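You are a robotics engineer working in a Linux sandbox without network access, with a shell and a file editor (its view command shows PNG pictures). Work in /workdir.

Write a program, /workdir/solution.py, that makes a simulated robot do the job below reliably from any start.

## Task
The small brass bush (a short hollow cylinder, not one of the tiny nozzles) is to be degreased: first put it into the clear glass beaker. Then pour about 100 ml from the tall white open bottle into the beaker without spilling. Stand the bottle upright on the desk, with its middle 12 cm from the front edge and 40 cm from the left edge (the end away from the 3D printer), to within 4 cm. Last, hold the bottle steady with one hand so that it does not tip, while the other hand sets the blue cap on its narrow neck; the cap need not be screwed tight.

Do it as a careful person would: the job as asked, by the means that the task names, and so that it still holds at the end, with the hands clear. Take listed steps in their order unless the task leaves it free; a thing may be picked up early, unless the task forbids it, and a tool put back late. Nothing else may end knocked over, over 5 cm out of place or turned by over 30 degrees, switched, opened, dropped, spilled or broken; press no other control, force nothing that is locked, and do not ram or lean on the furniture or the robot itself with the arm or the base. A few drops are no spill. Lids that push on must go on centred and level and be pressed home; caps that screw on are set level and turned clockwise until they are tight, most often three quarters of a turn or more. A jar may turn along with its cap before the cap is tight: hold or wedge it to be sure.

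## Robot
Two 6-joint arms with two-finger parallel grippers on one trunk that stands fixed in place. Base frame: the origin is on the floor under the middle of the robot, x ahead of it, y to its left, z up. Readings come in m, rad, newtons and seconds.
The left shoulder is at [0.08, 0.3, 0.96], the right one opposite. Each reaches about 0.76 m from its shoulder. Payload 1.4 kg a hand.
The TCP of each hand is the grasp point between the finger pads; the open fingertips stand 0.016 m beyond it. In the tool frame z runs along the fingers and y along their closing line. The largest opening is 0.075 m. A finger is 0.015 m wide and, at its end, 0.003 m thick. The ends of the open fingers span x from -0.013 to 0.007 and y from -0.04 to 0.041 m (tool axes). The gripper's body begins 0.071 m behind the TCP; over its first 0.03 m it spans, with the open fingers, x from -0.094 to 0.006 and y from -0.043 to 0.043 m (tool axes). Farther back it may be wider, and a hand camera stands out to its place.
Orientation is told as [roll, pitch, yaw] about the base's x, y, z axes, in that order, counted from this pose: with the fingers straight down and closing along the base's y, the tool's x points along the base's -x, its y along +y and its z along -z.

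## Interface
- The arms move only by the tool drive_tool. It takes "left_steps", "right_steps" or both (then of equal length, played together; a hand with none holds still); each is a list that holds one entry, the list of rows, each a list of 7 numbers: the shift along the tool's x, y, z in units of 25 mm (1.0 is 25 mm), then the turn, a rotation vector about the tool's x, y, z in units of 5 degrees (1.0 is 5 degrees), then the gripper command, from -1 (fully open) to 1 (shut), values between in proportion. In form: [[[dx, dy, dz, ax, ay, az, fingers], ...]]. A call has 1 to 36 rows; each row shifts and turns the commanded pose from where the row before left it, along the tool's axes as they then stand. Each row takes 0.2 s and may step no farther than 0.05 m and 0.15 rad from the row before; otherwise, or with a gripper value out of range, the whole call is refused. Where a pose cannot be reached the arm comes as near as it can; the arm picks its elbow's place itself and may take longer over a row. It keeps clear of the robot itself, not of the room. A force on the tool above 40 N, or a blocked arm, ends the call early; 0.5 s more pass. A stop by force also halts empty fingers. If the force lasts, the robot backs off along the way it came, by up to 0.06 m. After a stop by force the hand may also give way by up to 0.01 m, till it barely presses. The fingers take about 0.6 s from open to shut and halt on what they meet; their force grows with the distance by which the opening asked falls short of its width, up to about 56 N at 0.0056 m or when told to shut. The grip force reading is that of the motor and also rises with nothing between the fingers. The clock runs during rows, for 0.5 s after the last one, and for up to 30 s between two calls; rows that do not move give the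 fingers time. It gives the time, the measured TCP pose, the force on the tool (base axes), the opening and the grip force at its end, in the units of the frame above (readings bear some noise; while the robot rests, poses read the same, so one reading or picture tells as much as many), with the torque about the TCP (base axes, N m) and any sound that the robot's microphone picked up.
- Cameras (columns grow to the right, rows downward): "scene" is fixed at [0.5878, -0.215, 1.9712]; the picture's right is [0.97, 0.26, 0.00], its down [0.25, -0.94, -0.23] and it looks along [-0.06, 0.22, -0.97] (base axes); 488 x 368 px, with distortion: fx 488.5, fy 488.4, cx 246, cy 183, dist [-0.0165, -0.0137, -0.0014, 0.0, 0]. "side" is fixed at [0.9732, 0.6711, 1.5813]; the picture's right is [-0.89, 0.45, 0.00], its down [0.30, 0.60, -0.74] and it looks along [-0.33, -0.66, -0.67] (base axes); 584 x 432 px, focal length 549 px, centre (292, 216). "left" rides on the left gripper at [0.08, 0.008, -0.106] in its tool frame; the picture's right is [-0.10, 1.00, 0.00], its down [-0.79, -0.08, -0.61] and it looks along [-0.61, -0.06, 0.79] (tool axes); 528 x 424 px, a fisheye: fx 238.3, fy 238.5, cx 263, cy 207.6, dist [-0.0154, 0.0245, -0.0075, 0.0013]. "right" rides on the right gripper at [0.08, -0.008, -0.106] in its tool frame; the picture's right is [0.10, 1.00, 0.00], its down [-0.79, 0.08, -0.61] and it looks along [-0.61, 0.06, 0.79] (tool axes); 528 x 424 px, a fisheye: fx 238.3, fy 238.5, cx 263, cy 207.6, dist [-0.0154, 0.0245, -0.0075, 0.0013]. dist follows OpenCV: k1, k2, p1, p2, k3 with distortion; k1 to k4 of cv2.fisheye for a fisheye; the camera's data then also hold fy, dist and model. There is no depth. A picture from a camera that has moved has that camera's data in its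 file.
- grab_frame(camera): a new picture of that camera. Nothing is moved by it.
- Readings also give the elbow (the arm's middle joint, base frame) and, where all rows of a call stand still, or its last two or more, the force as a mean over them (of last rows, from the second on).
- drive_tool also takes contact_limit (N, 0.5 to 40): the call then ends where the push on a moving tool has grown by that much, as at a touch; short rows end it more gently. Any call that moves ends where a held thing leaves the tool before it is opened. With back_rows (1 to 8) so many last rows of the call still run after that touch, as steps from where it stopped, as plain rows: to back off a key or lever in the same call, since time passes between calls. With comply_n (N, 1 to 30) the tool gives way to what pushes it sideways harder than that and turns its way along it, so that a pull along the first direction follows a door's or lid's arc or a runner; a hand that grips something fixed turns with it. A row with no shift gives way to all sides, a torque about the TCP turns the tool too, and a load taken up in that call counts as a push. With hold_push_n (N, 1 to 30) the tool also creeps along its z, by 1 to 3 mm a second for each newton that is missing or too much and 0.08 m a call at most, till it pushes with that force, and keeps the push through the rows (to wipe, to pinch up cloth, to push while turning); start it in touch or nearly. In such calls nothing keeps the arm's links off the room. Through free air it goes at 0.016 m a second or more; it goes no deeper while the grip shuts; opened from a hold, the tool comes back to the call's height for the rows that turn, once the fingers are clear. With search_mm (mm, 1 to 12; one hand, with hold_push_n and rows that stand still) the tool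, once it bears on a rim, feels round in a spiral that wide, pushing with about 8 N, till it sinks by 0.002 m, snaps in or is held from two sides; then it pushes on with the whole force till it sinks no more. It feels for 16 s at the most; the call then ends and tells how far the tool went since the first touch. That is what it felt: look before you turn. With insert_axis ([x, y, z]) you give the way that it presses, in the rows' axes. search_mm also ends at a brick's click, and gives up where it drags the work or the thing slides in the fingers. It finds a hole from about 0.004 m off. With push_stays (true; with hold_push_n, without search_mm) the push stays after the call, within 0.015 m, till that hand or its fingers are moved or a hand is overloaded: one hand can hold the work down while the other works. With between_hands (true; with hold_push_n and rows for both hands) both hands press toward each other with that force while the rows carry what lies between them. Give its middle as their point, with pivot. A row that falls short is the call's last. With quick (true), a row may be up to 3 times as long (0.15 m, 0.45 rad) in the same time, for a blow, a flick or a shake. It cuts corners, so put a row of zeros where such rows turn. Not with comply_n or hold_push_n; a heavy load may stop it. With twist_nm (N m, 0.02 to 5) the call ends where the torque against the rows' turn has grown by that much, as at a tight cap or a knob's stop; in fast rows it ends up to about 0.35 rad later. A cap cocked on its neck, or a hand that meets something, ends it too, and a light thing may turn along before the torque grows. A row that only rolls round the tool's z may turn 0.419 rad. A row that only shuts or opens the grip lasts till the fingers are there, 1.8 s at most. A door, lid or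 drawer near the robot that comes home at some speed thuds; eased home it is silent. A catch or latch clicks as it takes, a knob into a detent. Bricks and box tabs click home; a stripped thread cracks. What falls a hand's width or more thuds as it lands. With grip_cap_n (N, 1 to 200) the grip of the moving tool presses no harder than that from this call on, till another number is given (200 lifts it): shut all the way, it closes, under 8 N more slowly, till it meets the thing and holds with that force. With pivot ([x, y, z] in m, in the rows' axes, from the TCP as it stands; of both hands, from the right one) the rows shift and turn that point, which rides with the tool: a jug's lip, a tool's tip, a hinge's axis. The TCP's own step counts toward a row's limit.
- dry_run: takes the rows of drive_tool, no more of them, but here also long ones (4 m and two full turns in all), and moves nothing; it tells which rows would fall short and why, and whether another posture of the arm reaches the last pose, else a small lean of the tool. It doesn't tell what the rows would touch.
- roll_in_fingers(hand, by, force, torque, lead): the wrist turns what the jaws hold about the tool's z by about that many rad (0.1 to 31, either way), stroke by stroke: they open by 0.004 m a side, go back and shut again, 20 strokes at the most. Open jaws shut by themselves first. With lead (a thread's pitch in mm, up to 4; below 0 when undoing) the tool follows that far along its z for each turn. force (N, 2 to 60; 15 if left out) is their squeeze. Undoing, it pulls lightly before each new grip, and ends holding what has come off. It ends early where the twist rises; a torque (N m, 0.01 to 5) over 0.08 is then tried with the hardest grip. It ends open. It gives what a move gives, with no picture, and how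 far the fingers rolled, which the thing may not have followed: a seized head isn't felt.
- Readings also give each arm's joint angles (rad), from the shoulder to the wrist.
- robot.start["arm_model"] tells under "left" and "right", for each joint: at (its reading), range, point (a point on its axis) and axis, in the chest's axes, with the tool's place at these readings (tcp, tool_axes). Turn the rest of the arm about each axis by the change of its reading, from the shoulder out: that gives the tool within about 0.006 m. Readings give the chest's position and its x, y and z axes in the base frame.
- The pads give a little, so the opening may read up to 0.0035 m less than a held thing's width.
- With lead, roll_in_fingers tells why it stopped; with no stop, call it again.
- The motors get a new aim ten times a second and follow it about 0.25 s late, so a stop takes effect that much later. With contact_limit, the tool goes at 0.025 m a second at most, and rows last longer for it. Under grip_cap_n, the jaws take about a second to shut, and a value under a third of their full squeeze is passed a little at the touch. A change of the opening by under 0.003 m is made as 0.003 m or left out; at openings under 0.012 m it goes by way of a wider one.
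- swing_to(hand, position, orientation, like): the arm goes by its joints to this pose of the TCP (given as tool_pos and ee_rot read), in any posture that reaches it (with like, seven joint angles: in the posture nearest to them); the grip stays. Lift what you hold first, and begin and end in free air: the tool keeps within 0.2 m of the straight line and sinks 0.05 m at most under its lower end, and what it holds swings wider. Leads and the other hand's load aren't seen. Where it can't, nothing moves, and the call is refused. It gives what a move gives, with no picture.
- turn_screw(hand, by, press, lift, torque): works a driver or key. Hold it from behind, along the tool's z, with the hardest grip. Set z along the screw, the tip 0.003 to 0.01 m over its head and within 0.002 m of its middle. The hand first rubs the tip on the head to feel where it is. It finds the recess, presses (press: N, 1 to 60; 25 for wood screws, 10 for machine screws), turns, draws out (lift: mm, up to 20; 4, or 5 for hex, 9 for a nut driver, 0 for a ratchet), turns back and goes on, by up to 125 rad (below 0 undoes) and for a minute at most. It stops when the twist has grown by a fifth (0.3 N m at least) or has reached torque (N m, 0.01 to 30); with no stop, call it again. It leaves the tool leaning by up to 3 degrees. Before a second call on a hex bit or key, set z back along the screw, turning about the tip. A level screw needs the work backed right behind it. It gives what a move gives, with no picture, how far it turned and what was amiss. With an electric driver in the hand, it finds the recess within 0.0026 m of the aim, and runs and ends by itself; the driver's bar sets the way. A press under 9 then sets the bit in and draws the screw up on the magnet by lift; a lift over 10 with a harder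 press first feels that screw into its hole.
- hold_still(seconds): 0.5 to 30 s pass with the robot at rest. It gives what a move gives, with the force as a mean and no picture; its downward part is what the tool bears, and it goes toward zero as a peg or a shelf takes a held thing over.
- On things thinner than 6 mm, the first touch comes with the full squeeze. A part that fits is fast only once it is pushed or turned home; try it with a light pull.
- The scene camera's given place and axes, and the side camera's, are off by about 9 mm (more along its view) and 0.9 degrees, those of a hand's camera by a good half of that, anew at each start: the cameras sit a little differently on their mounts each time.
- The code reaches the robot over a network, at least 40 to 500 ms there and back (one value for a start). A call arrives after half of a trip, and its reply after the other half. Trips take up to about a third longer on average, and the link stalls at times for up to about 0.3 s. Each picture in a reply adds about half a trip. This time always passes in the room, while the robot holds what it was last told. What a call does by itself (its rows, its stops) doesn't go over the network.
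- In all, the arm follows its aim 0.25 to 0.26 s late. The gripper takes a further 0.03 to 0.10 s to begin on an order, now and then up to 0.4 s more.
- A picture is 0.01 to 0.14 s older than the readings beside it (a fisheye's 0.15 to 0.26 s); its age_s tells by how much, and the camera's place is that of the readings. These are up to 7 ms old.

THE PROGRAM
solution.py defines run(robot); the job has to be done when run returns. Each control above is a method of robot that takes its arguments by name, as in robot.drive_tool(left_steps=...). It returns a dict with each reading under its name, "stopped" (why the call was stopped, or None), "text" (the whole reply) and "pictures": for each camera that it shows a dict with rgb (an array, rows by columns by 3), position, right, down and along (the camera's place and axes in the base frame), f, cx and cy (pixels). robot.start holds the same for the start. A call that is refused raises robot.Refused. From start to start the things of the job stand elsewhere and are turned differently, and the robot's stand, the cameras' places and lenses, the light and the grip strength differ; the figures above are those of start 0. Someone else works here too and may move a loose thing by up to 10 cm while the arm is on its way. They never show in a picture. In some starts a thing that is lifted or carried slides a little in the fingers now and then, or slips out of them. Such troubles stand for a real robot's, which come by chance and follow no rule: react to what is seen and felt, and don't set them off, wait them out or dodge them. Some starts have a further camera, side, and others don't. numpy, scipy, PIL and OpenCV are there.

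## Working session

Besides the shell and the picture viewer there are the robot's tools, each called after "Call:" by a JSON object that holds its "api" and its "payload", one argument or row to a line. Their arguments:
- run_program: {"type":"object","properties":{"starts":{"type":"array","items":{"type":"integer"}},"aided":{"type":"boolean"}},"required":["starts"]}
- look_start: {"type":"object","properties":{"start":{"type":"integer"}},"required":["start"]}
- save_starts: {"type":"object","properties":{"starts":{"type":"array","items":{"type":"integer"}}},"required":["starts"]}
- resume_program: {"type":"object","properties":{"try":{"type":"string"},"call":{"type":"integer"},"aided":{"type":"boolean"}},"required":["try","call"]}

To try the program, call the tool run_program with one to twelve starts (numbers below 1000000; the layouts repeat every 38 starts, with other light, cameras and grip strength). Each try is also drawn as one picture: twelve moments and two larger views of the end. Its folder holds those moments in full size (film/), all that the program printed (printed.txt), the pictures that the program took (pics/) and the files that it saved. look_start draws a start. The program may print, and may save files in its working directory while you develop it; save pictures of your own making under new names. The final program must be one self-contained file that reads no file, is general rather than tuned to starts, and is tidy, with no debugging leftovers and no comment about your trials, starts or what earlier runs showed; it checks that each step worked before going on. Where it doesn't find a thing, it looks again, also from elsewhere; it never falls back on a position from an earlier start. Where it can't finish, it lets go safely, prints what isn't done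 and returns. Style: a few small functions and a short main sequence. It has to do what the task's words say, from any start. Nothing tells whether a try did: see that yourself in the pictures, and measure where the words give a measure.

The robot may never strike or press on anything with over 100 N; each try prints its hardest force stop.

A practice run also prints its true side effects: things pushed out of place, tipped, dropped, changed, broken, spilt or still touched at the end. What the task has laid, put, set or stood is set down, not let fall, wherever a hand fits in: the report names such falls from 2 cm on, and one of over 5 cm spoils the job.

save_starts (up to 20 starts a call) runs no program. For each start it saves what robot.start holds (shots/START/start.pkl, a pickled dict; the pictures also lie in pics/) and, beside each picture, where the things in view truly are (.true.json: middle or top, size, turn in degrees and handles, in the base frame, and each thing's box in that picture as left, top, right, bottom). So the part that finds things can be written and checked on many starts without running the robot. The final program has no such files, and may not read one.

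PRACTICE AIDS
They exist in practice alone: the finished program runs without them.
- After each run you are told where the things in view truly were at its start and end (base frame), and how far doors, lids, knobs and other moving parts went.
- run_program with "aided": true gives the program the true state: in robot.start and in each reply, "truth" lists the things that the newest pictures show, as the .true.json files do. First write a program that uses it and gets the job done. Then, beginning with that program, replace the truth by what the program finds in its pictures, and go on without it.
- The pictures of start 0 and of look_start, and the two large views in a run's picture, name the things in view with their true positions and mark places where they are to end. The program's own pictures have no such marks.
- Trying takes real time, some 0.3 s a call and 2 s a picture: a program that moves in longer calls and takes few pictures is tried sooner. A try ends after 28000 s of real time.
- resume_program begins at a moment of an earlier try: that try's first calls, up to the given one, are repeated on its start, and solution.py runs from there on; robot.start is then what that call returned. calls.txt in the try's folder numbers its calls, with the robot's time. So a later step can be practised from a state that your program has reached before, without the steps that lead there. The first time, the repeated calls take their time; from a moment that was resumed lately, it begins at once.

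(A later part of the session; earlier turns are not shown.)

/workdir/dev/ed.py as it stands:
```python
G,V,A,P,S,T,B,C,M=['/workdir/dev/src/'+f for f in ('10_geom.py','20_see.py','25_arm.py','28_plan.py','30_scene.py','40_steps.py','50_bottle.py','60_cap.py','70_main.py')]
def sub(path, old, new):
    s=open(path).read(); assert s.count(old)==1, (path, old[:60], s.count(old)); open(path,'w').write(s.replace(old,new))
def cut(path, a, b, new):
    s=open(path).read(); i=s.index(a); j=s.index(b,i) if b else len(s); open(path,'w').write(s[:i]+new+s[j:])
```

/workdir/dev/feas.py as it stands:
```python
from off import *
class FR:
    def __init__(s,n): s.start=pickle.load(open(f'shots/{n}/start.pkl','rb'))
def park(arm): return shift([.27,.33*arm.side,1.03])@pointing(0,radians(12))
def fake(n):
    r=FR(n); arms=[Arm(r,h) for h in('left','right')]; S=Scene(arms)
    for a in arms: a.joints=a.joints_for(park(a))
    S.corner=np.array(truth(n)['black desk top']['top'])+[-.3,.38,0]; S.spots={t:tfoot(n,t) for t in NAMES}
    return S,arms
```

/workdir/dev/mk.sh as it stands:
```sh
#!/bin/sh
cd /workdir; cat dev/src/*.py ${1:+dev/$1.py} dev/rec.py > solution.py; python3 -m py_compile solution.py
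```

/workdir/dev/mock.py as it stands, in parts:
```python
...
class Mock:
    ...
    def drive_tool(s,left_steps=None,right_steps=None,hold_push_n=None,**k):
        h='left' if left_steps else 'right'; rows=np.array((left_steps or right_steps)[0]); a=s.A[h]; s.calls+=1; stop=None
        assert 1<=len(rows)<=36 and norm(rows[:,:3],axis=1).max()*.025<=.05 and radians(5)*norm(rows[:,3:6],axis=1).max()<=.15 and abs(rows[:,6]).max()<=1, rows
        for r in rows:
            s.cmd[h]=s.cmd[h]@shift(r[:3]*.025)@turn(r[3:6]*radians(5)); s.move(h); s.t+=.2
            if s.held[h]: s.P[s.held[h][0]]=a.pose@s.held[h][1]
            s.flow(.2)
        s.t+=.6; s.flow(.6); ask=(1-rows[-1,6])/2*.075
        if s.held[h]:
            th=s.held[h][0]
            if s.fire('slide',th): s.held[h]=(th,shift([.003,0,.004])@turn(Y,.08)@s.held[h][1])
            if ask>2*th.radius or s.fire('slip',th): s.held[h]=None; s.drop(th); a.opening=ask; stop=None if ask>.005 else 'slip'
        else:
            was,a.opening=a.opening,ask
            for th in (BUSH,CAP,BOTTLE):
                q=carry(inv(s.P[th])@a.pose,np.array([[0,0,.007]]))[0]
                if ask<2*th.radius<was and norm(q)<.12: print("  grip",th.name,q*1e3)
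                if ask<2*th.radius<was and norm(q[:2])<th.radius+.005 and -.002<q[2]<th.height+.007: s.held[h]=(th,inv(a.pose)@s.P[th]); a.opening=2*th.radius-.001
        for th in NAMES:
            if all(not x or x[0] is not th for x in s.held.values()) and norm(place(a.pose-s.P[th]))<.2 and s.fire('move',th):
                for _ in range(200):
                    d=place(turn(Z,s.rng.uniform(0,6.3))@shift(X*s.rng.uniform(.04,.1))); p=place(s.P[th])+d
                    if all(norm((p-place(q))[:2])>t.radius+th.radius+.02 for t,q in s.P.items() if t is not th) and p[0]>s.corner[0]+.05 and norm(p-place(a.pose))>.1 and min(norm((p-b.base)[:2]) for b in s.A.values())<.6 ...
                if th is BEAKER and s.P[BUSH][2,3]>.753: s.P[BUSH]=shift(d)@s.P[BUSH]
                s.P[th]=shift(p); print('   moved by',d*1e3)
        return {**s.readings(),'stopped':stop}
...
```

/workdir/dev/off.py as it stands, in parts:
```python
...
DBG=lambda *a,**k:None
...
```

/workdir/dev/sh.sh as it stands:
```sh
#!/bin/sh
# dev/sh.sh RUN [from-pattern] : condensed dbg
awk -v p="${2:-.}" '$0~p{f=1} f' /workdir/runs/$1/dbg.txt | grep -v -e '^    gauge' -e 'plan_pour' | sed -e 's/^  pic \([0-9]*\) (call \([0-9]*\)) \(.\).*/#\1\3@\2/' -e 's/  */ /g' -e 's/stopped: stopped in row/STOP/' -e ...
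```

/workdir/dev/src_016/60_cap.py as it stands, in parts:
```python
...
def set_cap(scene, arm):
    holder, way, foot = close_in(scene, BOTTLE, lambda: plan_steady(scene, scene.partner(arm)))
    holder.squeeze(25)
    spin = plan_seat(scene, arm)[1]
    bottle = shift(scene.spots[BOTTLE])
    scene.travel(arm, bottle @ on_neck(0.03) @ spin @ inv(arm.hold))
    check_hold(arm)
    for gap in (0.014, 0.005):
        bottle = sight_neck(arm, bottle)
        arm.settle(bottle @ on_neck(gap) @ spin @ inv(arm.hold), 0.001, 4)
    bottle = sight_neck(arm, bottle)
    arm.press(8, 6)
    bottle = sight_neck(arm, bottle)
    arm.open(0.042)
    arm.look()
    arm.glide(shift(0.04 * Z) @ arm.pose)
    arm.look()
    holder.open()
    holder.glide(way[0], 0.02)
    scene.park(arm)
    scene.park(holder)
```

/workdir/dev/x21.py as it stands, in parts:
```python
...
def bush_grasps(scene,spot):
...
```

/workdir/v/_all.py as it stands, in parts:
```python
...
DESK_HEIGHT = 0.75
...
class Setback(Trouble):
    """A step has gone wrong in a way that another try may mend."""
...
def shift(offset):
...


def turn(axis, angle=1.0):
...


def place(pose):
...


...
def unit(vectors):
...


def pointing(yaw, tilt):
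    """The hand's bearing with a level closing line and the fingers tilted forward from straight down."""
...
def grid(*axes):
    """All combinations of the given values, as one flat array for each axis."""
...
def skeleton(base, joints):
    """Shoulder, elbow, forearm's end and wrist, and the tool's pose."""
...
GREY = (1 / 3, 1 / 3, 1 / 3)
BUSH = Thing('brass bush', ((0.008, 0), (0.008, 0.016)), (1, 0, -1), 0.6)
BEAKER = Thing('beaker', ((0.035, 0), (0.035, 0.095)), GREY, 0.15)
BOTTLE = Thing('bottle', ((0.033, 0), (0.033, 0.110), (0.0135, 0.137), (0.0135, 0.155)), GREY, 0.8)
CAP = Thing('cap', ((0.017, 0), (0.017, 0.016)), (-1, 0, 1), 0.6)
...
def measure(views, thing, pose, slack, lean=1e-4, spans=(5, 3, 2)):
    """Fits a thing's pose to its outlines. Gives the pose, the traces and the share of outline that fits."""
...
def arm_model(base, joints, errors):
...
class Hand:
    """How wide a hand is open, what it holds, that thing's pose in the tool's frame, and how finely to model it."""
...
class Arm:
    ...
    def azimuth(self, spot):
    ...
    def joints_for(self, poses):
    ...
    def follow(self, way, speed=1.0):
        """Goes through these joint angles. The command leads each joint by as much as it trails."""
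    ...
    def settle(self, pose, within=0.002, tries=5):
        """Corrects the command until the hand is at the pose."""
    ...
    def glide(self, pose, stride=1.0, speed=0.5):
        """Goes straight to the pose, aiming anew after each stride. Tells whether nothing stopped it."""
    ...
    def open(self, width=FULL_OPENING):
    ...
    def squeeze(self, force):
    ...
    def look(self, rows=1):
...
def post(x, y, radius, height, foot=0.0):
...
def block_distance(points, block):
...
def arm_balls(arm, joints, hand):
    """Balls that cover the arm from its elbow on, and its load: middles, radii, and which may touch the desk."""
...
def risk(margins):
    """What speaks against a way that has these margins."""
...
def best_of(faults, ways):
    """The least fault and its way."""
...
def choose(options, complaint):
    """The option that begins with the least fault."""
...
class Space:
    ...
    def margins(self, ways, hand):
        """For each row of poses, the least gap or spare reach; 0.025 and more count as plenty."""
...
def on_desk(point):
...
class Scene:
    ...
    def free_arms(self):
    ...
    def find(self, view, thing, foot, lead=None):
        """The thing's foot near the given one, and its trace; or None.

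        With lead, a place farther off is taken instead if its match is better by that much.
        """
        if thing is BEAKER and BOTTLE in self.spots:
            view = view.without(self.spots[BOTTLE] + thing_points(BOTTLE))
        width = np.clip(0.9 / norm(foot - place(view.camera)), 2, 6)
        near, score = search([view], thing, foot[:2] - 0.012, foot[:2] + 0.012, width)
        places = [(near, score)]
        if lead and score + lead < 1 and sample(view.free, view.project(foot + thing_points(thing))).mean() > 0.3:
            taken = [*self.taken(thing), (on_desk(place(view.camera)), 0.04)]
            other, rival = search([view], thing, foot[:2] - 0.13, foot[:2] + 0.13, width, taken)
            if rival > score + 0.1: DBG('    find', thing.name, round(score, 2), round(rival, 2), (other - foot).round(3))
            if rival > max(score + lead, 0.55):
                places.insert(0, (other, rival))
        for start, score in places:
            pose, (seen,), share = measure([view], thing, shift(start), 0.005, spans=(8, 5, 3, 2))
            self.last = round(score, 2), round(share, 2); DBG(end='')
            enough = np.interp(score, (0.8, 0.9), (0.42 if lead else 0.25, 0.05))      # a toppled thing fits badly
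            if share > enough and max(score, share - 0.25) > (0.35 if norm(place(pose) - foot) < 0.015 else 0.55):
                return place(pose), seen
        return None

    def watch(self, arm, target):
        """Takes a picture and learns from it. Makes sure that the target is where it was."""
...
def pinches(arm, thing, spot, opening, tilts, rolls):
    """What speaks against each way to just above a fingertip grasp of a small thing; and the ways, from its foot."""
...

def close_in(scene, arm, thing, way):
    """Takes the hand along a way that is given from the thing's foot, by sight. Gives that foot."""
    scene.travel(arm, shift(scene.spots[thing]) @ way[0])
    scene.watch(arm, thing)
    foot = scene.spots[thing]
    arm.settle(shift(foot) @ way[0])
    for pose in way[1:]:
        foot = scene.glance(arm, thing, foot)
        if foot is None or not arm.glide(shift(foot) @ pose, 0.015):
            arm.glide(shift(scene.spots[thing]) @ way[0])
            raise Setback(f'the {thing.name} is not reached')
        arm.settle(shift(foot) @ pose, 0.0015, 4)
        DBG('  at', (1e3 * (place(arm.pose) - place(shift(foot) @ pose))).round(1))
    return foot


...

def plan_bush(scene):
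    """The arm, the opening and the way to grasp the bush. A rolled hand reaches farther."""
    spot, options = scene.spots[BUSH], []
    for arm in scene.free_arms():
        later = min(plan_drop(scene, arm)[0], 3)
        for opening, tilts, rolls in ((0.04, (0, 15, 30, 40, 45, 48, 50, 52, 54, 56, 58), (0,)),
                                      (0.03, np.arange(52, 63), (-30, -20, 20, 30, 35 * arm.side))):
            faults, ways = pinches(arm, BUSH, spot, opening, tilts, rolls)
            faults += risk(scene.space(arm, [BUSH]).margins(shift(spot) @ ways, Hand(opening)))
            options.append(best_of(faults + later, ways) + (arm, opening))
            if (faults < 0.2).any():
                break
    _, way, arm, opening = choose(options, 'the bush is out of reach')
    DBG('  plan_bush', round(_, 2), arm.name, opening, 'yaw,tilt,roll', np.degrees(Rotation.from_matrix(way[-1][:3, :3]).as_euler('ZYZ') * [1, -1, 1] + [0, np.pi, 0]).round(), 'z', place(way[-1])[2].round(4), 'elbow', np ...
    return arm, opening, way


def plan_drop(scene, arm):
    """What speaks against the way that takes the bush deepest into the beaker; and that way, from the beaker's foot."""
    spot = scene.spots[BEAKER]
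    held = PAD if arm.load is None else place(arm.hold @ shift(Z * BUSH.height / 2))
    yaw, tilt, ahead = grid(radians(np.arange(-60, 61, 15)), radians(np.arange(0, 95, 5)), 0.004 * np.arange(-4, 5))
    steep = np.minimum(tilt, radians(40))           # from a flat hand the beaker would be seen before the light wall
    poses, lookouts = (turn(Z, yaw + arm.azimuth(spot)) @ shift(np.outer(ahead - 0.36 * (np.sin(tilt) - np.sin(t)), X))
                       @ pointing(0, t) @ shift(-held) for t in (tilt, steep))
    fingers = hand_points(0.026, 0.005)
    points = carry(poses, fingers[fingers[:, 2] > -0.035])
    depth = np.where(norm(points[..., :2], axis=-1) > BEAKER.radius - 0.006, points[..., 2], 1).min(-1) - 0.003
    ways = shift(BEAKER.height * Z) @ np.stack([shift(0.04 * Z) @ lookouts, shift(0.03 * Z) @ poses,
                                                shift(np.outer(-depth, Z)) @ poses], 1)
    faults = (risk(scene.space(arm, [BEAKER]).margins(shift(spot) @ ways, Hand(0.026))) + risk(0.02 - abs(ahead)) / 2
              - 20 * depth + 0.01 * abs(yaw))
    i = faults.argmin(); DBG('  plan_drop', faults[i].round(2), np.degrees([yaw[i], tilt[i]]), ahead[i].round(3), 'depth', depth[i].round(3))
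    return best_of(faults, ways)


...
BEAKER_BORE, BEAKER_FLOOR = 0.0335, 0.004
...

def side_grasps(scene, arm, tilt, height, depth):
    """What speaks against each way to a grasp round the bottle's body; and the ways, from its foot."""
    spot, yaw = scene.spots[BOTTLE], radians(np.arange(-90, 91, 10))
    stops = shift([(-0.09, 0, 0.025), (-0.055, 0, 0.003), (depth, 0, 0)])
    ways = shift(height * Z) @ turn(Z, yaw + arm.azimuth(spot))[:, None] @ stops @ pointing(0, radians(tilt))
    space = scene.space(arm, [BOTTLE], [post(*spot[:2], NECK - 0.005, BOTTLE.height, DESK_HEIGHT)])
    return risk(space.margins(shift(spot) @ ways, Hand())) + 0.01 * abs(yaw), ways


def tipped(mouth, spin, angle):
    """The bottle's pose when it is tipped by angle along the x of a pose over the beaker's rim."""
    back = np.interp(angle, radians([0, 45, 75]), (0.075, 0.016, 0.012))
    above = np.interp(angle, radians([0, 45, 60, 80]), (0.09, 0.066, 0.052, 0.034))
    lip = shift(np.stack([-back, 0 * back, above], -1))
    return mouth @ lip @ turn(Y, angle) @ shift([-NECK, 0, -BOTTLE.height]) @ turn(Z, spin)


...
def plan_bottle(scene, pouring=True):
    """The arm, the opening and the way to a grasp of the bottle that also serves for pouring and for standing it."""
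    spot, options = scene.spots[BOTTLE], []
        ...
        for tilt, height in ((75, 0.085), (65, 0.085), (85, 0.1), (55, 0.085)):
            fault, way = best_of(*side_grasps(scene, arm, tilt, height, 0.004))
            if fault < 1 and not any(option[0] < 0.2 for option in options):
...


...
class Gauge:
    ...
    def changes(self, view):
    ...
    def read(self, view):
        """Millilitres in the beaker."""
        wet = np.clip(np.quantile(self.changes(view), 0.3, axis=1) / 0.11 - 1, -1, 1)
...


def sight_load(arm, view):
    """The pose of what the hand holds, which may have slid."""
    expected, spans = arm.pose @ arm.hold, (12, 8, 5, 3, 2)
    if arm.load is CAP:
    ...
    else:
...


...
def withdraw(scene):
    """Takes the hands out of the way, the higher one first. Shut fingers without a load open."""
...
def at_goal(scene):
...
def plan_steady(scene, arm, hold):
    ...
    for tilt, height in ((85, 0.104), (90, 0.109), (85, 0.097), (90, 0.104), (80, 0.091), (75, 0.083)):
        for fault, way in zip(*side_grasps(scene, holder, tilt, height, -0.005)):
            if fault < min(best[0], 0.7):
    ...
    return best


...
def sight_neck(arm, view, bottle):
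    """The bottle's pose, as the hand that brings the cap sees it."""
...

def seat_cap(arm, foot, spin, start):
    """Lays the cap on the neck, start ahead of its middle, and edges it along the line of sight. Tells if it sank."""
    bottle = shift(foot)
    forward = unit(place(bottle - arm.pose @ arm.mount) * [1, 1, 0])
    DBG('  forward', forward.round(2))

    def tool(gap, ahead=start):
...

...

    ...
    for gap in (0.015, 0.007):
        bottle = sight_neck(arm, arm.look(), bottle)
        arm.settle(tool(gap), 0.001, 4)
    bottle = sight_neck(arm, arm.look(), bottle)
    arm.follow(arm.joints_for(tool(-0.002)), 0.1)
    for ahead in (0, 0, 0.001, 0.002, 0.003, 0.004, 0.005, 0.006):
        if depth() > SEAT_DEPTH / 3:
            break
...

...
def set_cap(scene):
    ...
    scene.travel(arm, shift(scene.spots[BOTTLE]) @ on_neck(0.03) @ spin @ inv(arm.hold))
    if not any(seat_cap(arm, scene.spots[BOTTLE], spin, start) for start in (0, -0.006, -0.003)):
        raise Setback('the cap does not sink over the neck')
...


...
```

```bash
cd /workdir && cat > dev/edit12.py <<'E'
import sys; sys.path.insert(0,'/workdir/dev')
from ed import *
# gauge
cut(B,'''        """Millilitres in the beaker."""''','''

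def sight_load''','''        """Millilitres in the beaker. Reflections may change half of the wall, so a stricter reading sets a limit."""
        wet = np.clip(np.quantile(self.changes(view), (0.5, 0.3), axis=1) / 0.11 - 1, -1, 1)
        usual, strict = (self.heights[np.cumsum(wet, 1).argmax(1)] - BEAKER_FLOOR).clip(0)
        return min(usual, 1.2 * strict) * np.pi * BEAKER_BORE ** 2 * 1e6
''')
# find
sub(S,"places = [(near, score)]","places = [([near, foot] if thing is BOTTLE else [near], score)]     # the light wall can mislead the search")
sub(S,"places.insert(0, (other, rival))","places.insert(0, ([other], rival))")
sub(S,'''        for start, score in places:
            pose, (seen,), share = measure([view], thing, shift(start), 0.005, spans=(8, 5, 3, 2))
''','''        for starts, score in places:
            fits = [measure([view], thing, shift(start), 0.005, spans=(8, 5, 3, 2)) for start in starts]
            pose, (seen,), share = max(fits, key=lambda fit: fit[2])
''')
# side grasps for both tall things
cut(B,'def side_grasps','def tipped','')
sub(B,'side_grasps(scene, arm, tilt, height, 0.004)','side_grasps(scene, arm, BOTTLE, tilt, height, 0.004)')
sub(C,'side_grasps(scene, holder, tilt, height, -0.005)','side_grasps(scene, holder, BOTTLE, tilt, height, -0.005)')
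sub(T,'def close_in(','''def side_grasps(scene, arm, thing, tilt, height, depth):
    """What speaks against each way to a grasp round a tall thing's body; and the ways, from its foot."""
    spot, yaw = scene.spots[thing], radians(np.arange(-90, 91, 10))
    stops = shift([(-0.09, 0, 0.025), (-0.055, 0, 0.003), (depth, 0, 0)])
    ways = shift(height * Z) @ turn(Z, yaw + arm.azimuth(spot))[:, None] @ stops @ pointing(0, radians(tilt))
    space = scene.space(arm, [thing], [post(*spot[:2], 0.0085, thing.height, DESK_HEIGHT)])
    return risk(space.margins(shift(spot) @ ways, Hand())) + 0.01 * abs(yaw), ways


def close_in(''')
# bush
cut(T,'def plan_bush(scene):','def plan_drop','''def bush_grasps(scene, skip):
    """Good grasps of the bush, each as its fault, arm, opening and way. A rolled hand reaches farther."""
    spot, options = scene.spots[BUSH], []
    for arm in scene.free_arms():
        later = min(plan_drop(scene, arm)[0], 3)
        for opening, tilts, rolls in ((0.04, (0, 15, 30, 40, 45, 48, 50, 52, 54, 56, 58), (0,)),
                                      (0.03, np.arange(52, 63), (-30, -20, 20, 30, 35 * arm.side))):
            faults, ways = pinches(arm, BUSH, spot, opening, tilts, rolls)
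            faults += risk(scene.space(arm, skip).margins(shift(spot) @ ways, Hand(opening)))
            fault, way = best_of(faults + later, ways)
            options.append((fault, arm, opening, way))
            if (faults < 0.2).any():
                break
    return options


def slide_beaker(scene, offsets, faults):
    """Slides the beaker over the desk, without turning it, by the offset against which least speaks."""
    spot, options = scene.spots[BEAKER], []
    for arm in scene.free_arms():
        space, track = scene.space(arm, [BEAKER]), spot + np.linspace(0.4 * offsets, offsets, 4)
        gaps = np.min([block_distance(track, block) for block in space.blocks], (0, 1)) - BEAKER.radius
        for tilt, height in ((65, 0.06), (55, 0.055), (75, 0.07)):
            for fault, way in zip(*side_grasps(scene, arm, BEAKER, tilt, height, 0)):
                if fault < 1:
                    fault += faults + risk(gaps) + risk(space.margins(shift(spot + offsets)[:, None] @ way, Hand()))
                    options.append((*best_of(fault, offsets), arm, way))
    _, offset, arm, way = choose(options, 'the beaker cannot be slid aside')
    DBG('  slide', round(_, 2), arm.name, offset.round(3), 'yaw,tilt', np.degrees([np.arctan2(way[-1][1, 2], way[-1][0, 2]), np.arccos(-way[-1][2, 2])]).round())
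    arm.open()
    foot = close_in(scene, arm, BEAKER, way)
    arm.squeeze(15)
    DBG('  beaker grip', arm.opening)
    arm.glide(shift(foot + offset + 0.002 * Z) @ way[-1], 0.02, 0.3)
    foot = scene.spots[BEAKER] = on_desk(place(arm.pose @ inv(way[-1])))
    arm.settle(shift(foot) @ way[-1])
    arm.open()
    for pose in way[1::-1]:
        arm.glide(shift(foot) @ pose, 0.015)
    scene.watch(arm, BEAKER)
    withdraw(scene)


def plan_bush(scene):
    """The arm, the opening and the way to grasp the bush. A beaker that bars the way is slid aside first."""
    options = bush_grasps(scene, [BUSH])
    hindered = min(option[0] for option in options)
    if hindered > 1:
        fault, arm, opening, way = choose(bush_grasps(scene, [BUSH, BEAKER]), 'the bush is out of reach')
        DBG('  hindered', round(hindered, 2), 'free', round(fault, 2))
        if fault + 0.8 < hindered:
            make_room(scene, arm, arm_balls(arm, arm.joints_for(shift(scene.spots[BUSH]) @ way), Hand(opening)))
            options = bush_grasps(scene, [BUSH])
    _, arm, opening, way = choose(options, 'the bush is out of reach')
    DBG('  plan_bush', round(_, 2), arm.name, opening, 'yaw,tilt,roll', np.degrees(Rotation.from_matrix(way[-1][:3, :3]).as_euler('ZYZ') * [1, -1, 1] + [0, np.pi, 0]).round(), 'z', place(way[-1])[2].round(4), 'elbow', np.degrees(arm.joints_for(shift(scene.spots[BUSH]) @ way)[:, 2]).round())
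    return arm, opening, way


def make_room(scene, arm, balls):
    """Slides the beaker, no farther than need be, out of the room that these balls of the arm take up."""
    heading, length = grid(radians(np.arange(0, 360, 30)), (0.03, 0.05, 0.07, 0.09, 0.11))
    offsets = place(turn(Z, heading) @ shift(np.outer(length, X)))
    aims, (middles, radii, _) = scene.spots[BEAKER] + offsets, balls
    gaps = np.array([(block_distance(middles, post(x, y, BEAKER.radius, BEAKER.height, z)) - radii).min()
                     for x, y, z in aims])
    far = np.exp((norm((aims - arm.base)[:, :2], axis=-1) - 0.73) / 0.02)
    slide_beaker(scene, offsets, risk(gaps - 0.008) + risk(scene.corner[1] - 0.05 - aims[:, 1]) + far + 5 * length)


''')
# bottle's place is checked again just before the cap goes on
sub(C,'def seat_cap(arm, foot, spin, start):','def seat_cap(scene, arm, spin, start):')
sub(C,'    bottle = shift(foot)\n','    bottle = shift(scene.spots[BOTTLE])\n')
sub(C,'''    bottle = sight_neck(arm, arm.look(), bottle)
    arm.follow(arm.joints_for(tool(-0.002)), 0.1)
''','''    bottle = sight_neck(arm, arm.look(), bottle)
    scene.spots[BOTTLE] = on_desk(place(bottle))
    if not at_goal(scene):
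        raise Setback('the bottle has been pushed from its place')
    arm.follow(arm.joints_for(tool(-0.002)), 0.1)
''')
sub(C,'seat_cap(arm, scene.spots[BOTTLE], spin, start)','seat_cap(scene, arm, spin, start)')
E
python3 dev/edit12.py && cat > dev/t65.py <<'E'
# MC: bush moved at random; what the planner does with the beaker in the way
from feas import *
import off
def seterr(a,deg):
    e=np.zeros(18); e[3]=radians(deg)
    e[15:]=place(skeleton(a.base,a.home)[1]-arm_model(a.base,a.home,e)[1]); a.errors=e; a.joints=a.joints_for(park(a))
class Stop(Exception): pass
out=[]
off.DBG=lambda *a,**k:out.append(' '.join(map(str,a))) if a[0].strip() in('hindered','slide','plan_bush') else 0
ch=off.choose
def choose2(o,c):
    r=ch(o,c)
    if 'slid' in c: choose2.r=r; out.append('slide %.2f %s %s'%(r[0],r[2].name,(1e3*r[1][:2]).round())); raise Stop
    return r
off.choose=choose2
def go(S):
    out.clear()
    try:
        try: off.plan_bush(S)
        except Stop:
            S.spots[BEAKER]=S.spots[BEAKER]+choose2.r[1]; out.append('-> %.2f'%min(o[0] for o in off.bush_grasps(S,[BUSH])))
    except Trouble as e: out.append(str(e))
    return ' | '.join(o.strip()[:34] for o in out)
if __name__=='__main__':
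  rng=np.random.default_rng(int(sys.argv[1]))
  for n in range(int(sys.argv[1])%2,38,2):
    for k in range(int(sys.argv[2])):
        S,arms=fake(n); b0=S.spots[BUSH].copy()
        for a in arms: seterr(a,rng.choice([-1,1])*rng.uniform(0,6))
        while True:
            p=b0+(k>0)*place(turn(Z,rng.uniform(0,6.3))@shift(X*rng.uniform(.05,.1)))
            if all(norm(p-q)>t.radius+.025 for t,q in S.spots.items() if t is not BUSH) and p[0]<S.corner[0]+.58 or not k: break
        S.spots[BUSH]=p; t=time.time(); d=1e3*(p-S.spots[BEAKER])[:2]; r=go(S)
        print(n,k,'r %.3f'%min(norm((p-a.base)[:2]) for a in arms),d.round(),r,'%.0fs'%(time.time()-t),flush=True)
E
(timeout 560 python3 dev/t65.py 0 8 > /tmp/m0.txt 2>&1 & timeout 560 python3 dev/t65.py 1 8 > /tmp/m1.txt 2>&1; wait); cat /tmp/m[01].txt | wc -l; cat /tmp/m[01].txt | grep -c "out of reach"; grep -h -E "hindered|Error|line" /tmp/m[01].txt | cut -c1-150 | head -60
```

```text
211
35
4 1 r 0.714 [221.0  79.0] hindered 1.52 free 1.52 | plan_bush 1.52 left 0.03 yaw,tilt, 5s
4 4 r 0.722 [213.0  -6.0] hindered 1.16 free 1.16 | plan_bush 1.16 left 0.03 yaw,tilt, 5s
6 4 r 0.715 [ 87.0 151.0] hindered 1.64 free 1.64 | plan_bush 1.64 left 0.03 yaw,tilt, 3s
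8 4 r 0.742 [307.0 -83.0] hindered 1.46 free 1.46 | plan_bush 1.46 right 0.03 yaw,tilt 8s
16 0 r 0.710 [ 26.0 -193.0] hindered 4.93 free 4.93 | plan_bush 4.93 right 0.03 yaw,tilt 4s
16 6 r 0.683 [ 26.0 -275.0] hindered 3.26 free 3.26 | plan_bush 3.26 right 0.03 yaw,tilt 9s
18 1 r 0.719 [116.0 -21.0] hindered inf free 1.2 | slide 0.33 left [-43.0  25.0] | -> 1.17 13s
18 2 r 0.746 [156.0   8.0] hindered 1.21 free 1.19 | plan_bush 1.21 left 0.03 yaw,tilt, 5s
18 6 r 0.727 [124.0 -21.0] hindered 1.32 free 0.42 | slide 0.37 left [-61.0 -35.0] | -> 0.37 12s
18 7 r 0.687 [ 88.0  -3.0] hindered inf free 0.18 | slide 0.50 left [-90.0   0.0] | -> 0.06 14s
1 4 r 0.728 [223.0 100.0] hindered 2.09 free 2.09 | plan_bush 2.09 left 0.03 yaw,tilt, 6s
5 1 r 0.605 [ 42.0 -139.0] hindered 1.95 free 1.95 | plan_bush 1.95 right 0.04 yaw,tilt 15s
5 2 r 0.582 [ 17.0 -136.0] hindered 2.73 free 2.73 | plan_bush 2.73 right 0.03 yaw,tilt 18s
5 4 r 0.684 [ 96.0  10.0] hindered inf free 0.04 | slide 0.40 left [-61.0 -35.0] | -> -0.02 15s
5 5 r 0.608 [ 45.0 -138.0] hindered 1.95 free 1.95 | plan_bush 1.95 right 0.04 yaw,tilt 11s
5 6 r 0.582 [-13.0 -63.0] hindered inf free 0.11 | slide 0.52 left [ 78.0  45.0] | -> 0.21 29s
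5 7 r 0.592 [ -2.0 -63.0] hindered inf free 0.08 | slide 0.48 left [ 45.0  78.0] | -> 0.09 28s
17 5 r 0.742 [252.0 115.0] hindered 1.25 free 1.25 | plan_bush 1.25 left 0.03 yaw,tilt, 5s
25 3 r 0.723 [ 79.0  37.0] hindered inf free 0.56 | slide 0.40 left [-61.0 -35.0] | -> 0.49 7s
25 4 r 0.730 [ 86.0  32.0] hindered inf free 0.66 | slide 0.40 left [-61.0 -35.0] | -> 0.59 7s
25 7 r 0.726 [ 85.0  46.0] hindered inf free 0.71 | slide 0.37 left [-61.0 -35.0] | -> 0.64 8s
```

```bash
cd /workdir; python3 - <<'E'
import sys; sys.path.insert(0,'dev')
from feas import *
R=[]
for n in range(38):
    S,arms=fake(n); b=S.spots[BUSH]; a=min(arms,key=lambda a:norm(b-a.base)); aim=b-.075*unit((b-a.base)*[1,1,0]); R.append((norm(aim-S.spots[BEAKER]),n,norm((b-a.base)[:2]),a.name))
print(' '.join('%d:d%.2f,r%.2f%s'%(n,d,r,h[0]) for d,n,r,h in sorted(R)[:22]))
E
cat > dev/x40.py <<'E'


def _block(scene):
    b=scene.spots[BUSH]; a=min(scene.arms,key=lambda a:norm(b-a.base))
    x,y=grid(np.linspace(-.01,.01,3),np.linspace(-.02,.02,5))
    aims=b-.075*unit((b-a.base)*[1,1,0])+np.c_[x,y,0*x]
    slide_beaker(scene,aims-scene.spots[BEAKER],10*np.hypot(x,y))
    DBG('BLOCKED')
STEPS=((_block,'block'),STEPS[0])
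E
python3 - <<'E'
import sys; sys.path.insert(0,'/workdir/dev')
from ed import sub
p='/workdir/dev/mock.py'
sub(p,"for th in (BUSH,CAP,BOTTLE):","for th in (BUSH,CAP,BOTTLE,BEAKER):")
sub(p,"if ask<2*th.radius<was and norm(q[:2])<th.radius+.005 and","if ask<2*th.radius<was and not s.held[h] and norm(q[:2])<th.radius+.005 and")
E
sh dev/mk.sh x40; timeout 400 python3 dev/mock.py 25; sh dev/sh.sh mock_start25 slide | head -50
```

```text
10:d0.03,r0.66l 35:d0.05,r0.69l 9:d0.07,r0.69l 18:d0.08,r0.66l 29:d0.08,r0.61l 4:d0.09,r0.66l 22:d0.09,r0.53l 20:d0.10,r0.62r 24:d0.11,r0.66l 14:d0.11,r0.53l 5:d0.11,r0.64r 33:d0.11,r0.70l 28:d0.11,r0.61l 27:d0.12,r0.67l 25:d0.12,r0.72l 6:d0.12,r0.69l 3:d0.13,r0.67l 31:d0.13,r0.66l 1:d0.14,r0.63l 30:d0.15,r0.72l 19:d0.15,r0.58r 12:d0.15,r0.65l
  grip beaker [3.769 -2.065 49.53]
Setback: the beaker is not reached.
Setback: the beaker is not where it was.
  grip brass bush [-79.77 -8.168 49.72]
  grip beaker [3.779 -2.721 49.72]
  grip brass bush [-1.876 -1.419 16.42]
The job is done.
mock 25 calls 164 pics 35 cpu 79 | bush in True ml 0 goal off 50 seated False held [None, None]
 slide 0.42 left [0.009 0.096 0] yaw,tilt [-20 55]
#14l@54  watch beaker 0.46 0.5 [-0.2 -0.1 -1.3]
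#15l@56  glance beaker 0.47 0.5 [1.4 -0.7 -0.9] elbow 99.0
 at [-0.1 -0.6 -0.1]
#16l@62  glance beaker 0.49 0.41 [0.6 -0.1 -0] elbow 88.0
 at [-0.1 -0.6 -0.1]
 beaker grip 0.069
 TRUE MOVE beaker [8 97 0] [0.6864 0.1686 0.7975] 0
#17l@84  watch beaker 0.46 0.5 [0.4 -0.1 -1.3]
BLOCKED
 plan_drop -0.05 [0 45] 0.004 depth 0.004
 plan_drop 0.75 [0 90] -0.016 depth -0.012
 plan_drop -0.05 [0 45] 0.004 depth 0.004
 plan_drop 0.75 [0 90] -0.016 depth -0.012
 hindered inf free 0.76
 slide 0.51 left [-0.045 -0.078 0] yaw,tilt [-12 55]
#18l@90  watch beaker 0.45 0.5 [1.4 -0.5 -0.8]
#19l@93  glance beaker 0.45 0.5 [1 -0.3 -0.8] elbow 106.0
 at [0.1 -0.1 -0.1]
#20l@99  glance beaker 0.51 0.37 None elbow 95.0
SETBACK the beaker is not reached
 plan_drop -0.05 [0 45] 0.004 depth 0.004
 plan_drop 0.75 [0 90] -0.016 depth -0.012
 plan_drop -0.05 [0 45] 0.004 depth 0.004
 plan_drop 0.75 [0 90] -0.016 depth -0.012
 hindered inf free 0.79
 slide 0.53 left [-0.045 -0.078 0] yaw,tilt [-12 65]
#21l@106  watch beaker 0.41 0.42 None
SETBACK the beaker is not where it was
#22l@112 #23l@115 #24l@118  seek beaker left 1.0 [0.685 0.169 0.75]
 plan_drop -0.05 [0 45] 0.004 depth 0.004
 plan_drop 0.73 [0 90] -0.016 depth -0.012
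 plan_drop -0.05 [0 45] 0.004 depth 0.004
 plan_drop 0.73 [0 90] -0.016 depth -0.012
 hindered inf free 0.79
 slide 0.53 left [-0.045 -0.078 0] yaw,tilt [-32 55]
#25l@123  watch beaker 0.47 0.47 [2.2 -1.3 -0.7]
#26l@125  glance beaker 0.47 0.47 [1 -0.7 -0.6] elbow 99.0
 at [0.1 -0.2 -0.1]
#27l@131  glance beaker 0.44 0.42 [0.2 -0 -0] elbow 89.0
 at [0.1 -0.3 -0.1]
 beaker grip 0.069
 TRUE MOVE beaker [-46 -78 0] [0.6407 0.09086 0.7975] 0
#28l@153  watch beaker 0.49 0.56 [-0.2 -0.1 -0.9]
 plan_drop -0.06 [15 40] 0.004 depth 0.006
 plan_drop 0.09 [0 65] 0.004 depth -0.003
 plan_bush 0.76 left 0.03 yaw,tilt,roll [-20 59 30] z 0.0234 elbow [70 52 35]
#29l@159  watch brass bush 1.0 1.0 [-2.8 2.3 1.5]
#30l@161  glance brass bush 1.0 1.0 [-3.1 2.1 1.6] elbow 70.0
 at [0.1 -0.1 -0.1]
```

```bash
cd /workdir && python3 - <<'E'
import sys; sys.path.insert(0,'/workdir/dev')
from ed import *
sub(S,"places = [([near, foot] if thing is BOTTLE else [near], score)]     # the light wall can mislead the search","places = [([near, foot] if thing.tint == GREY else [near], score)]      # the light wall can mislead the search")
E
sh dev/mk.sh x40
```

```text
(no output)
```

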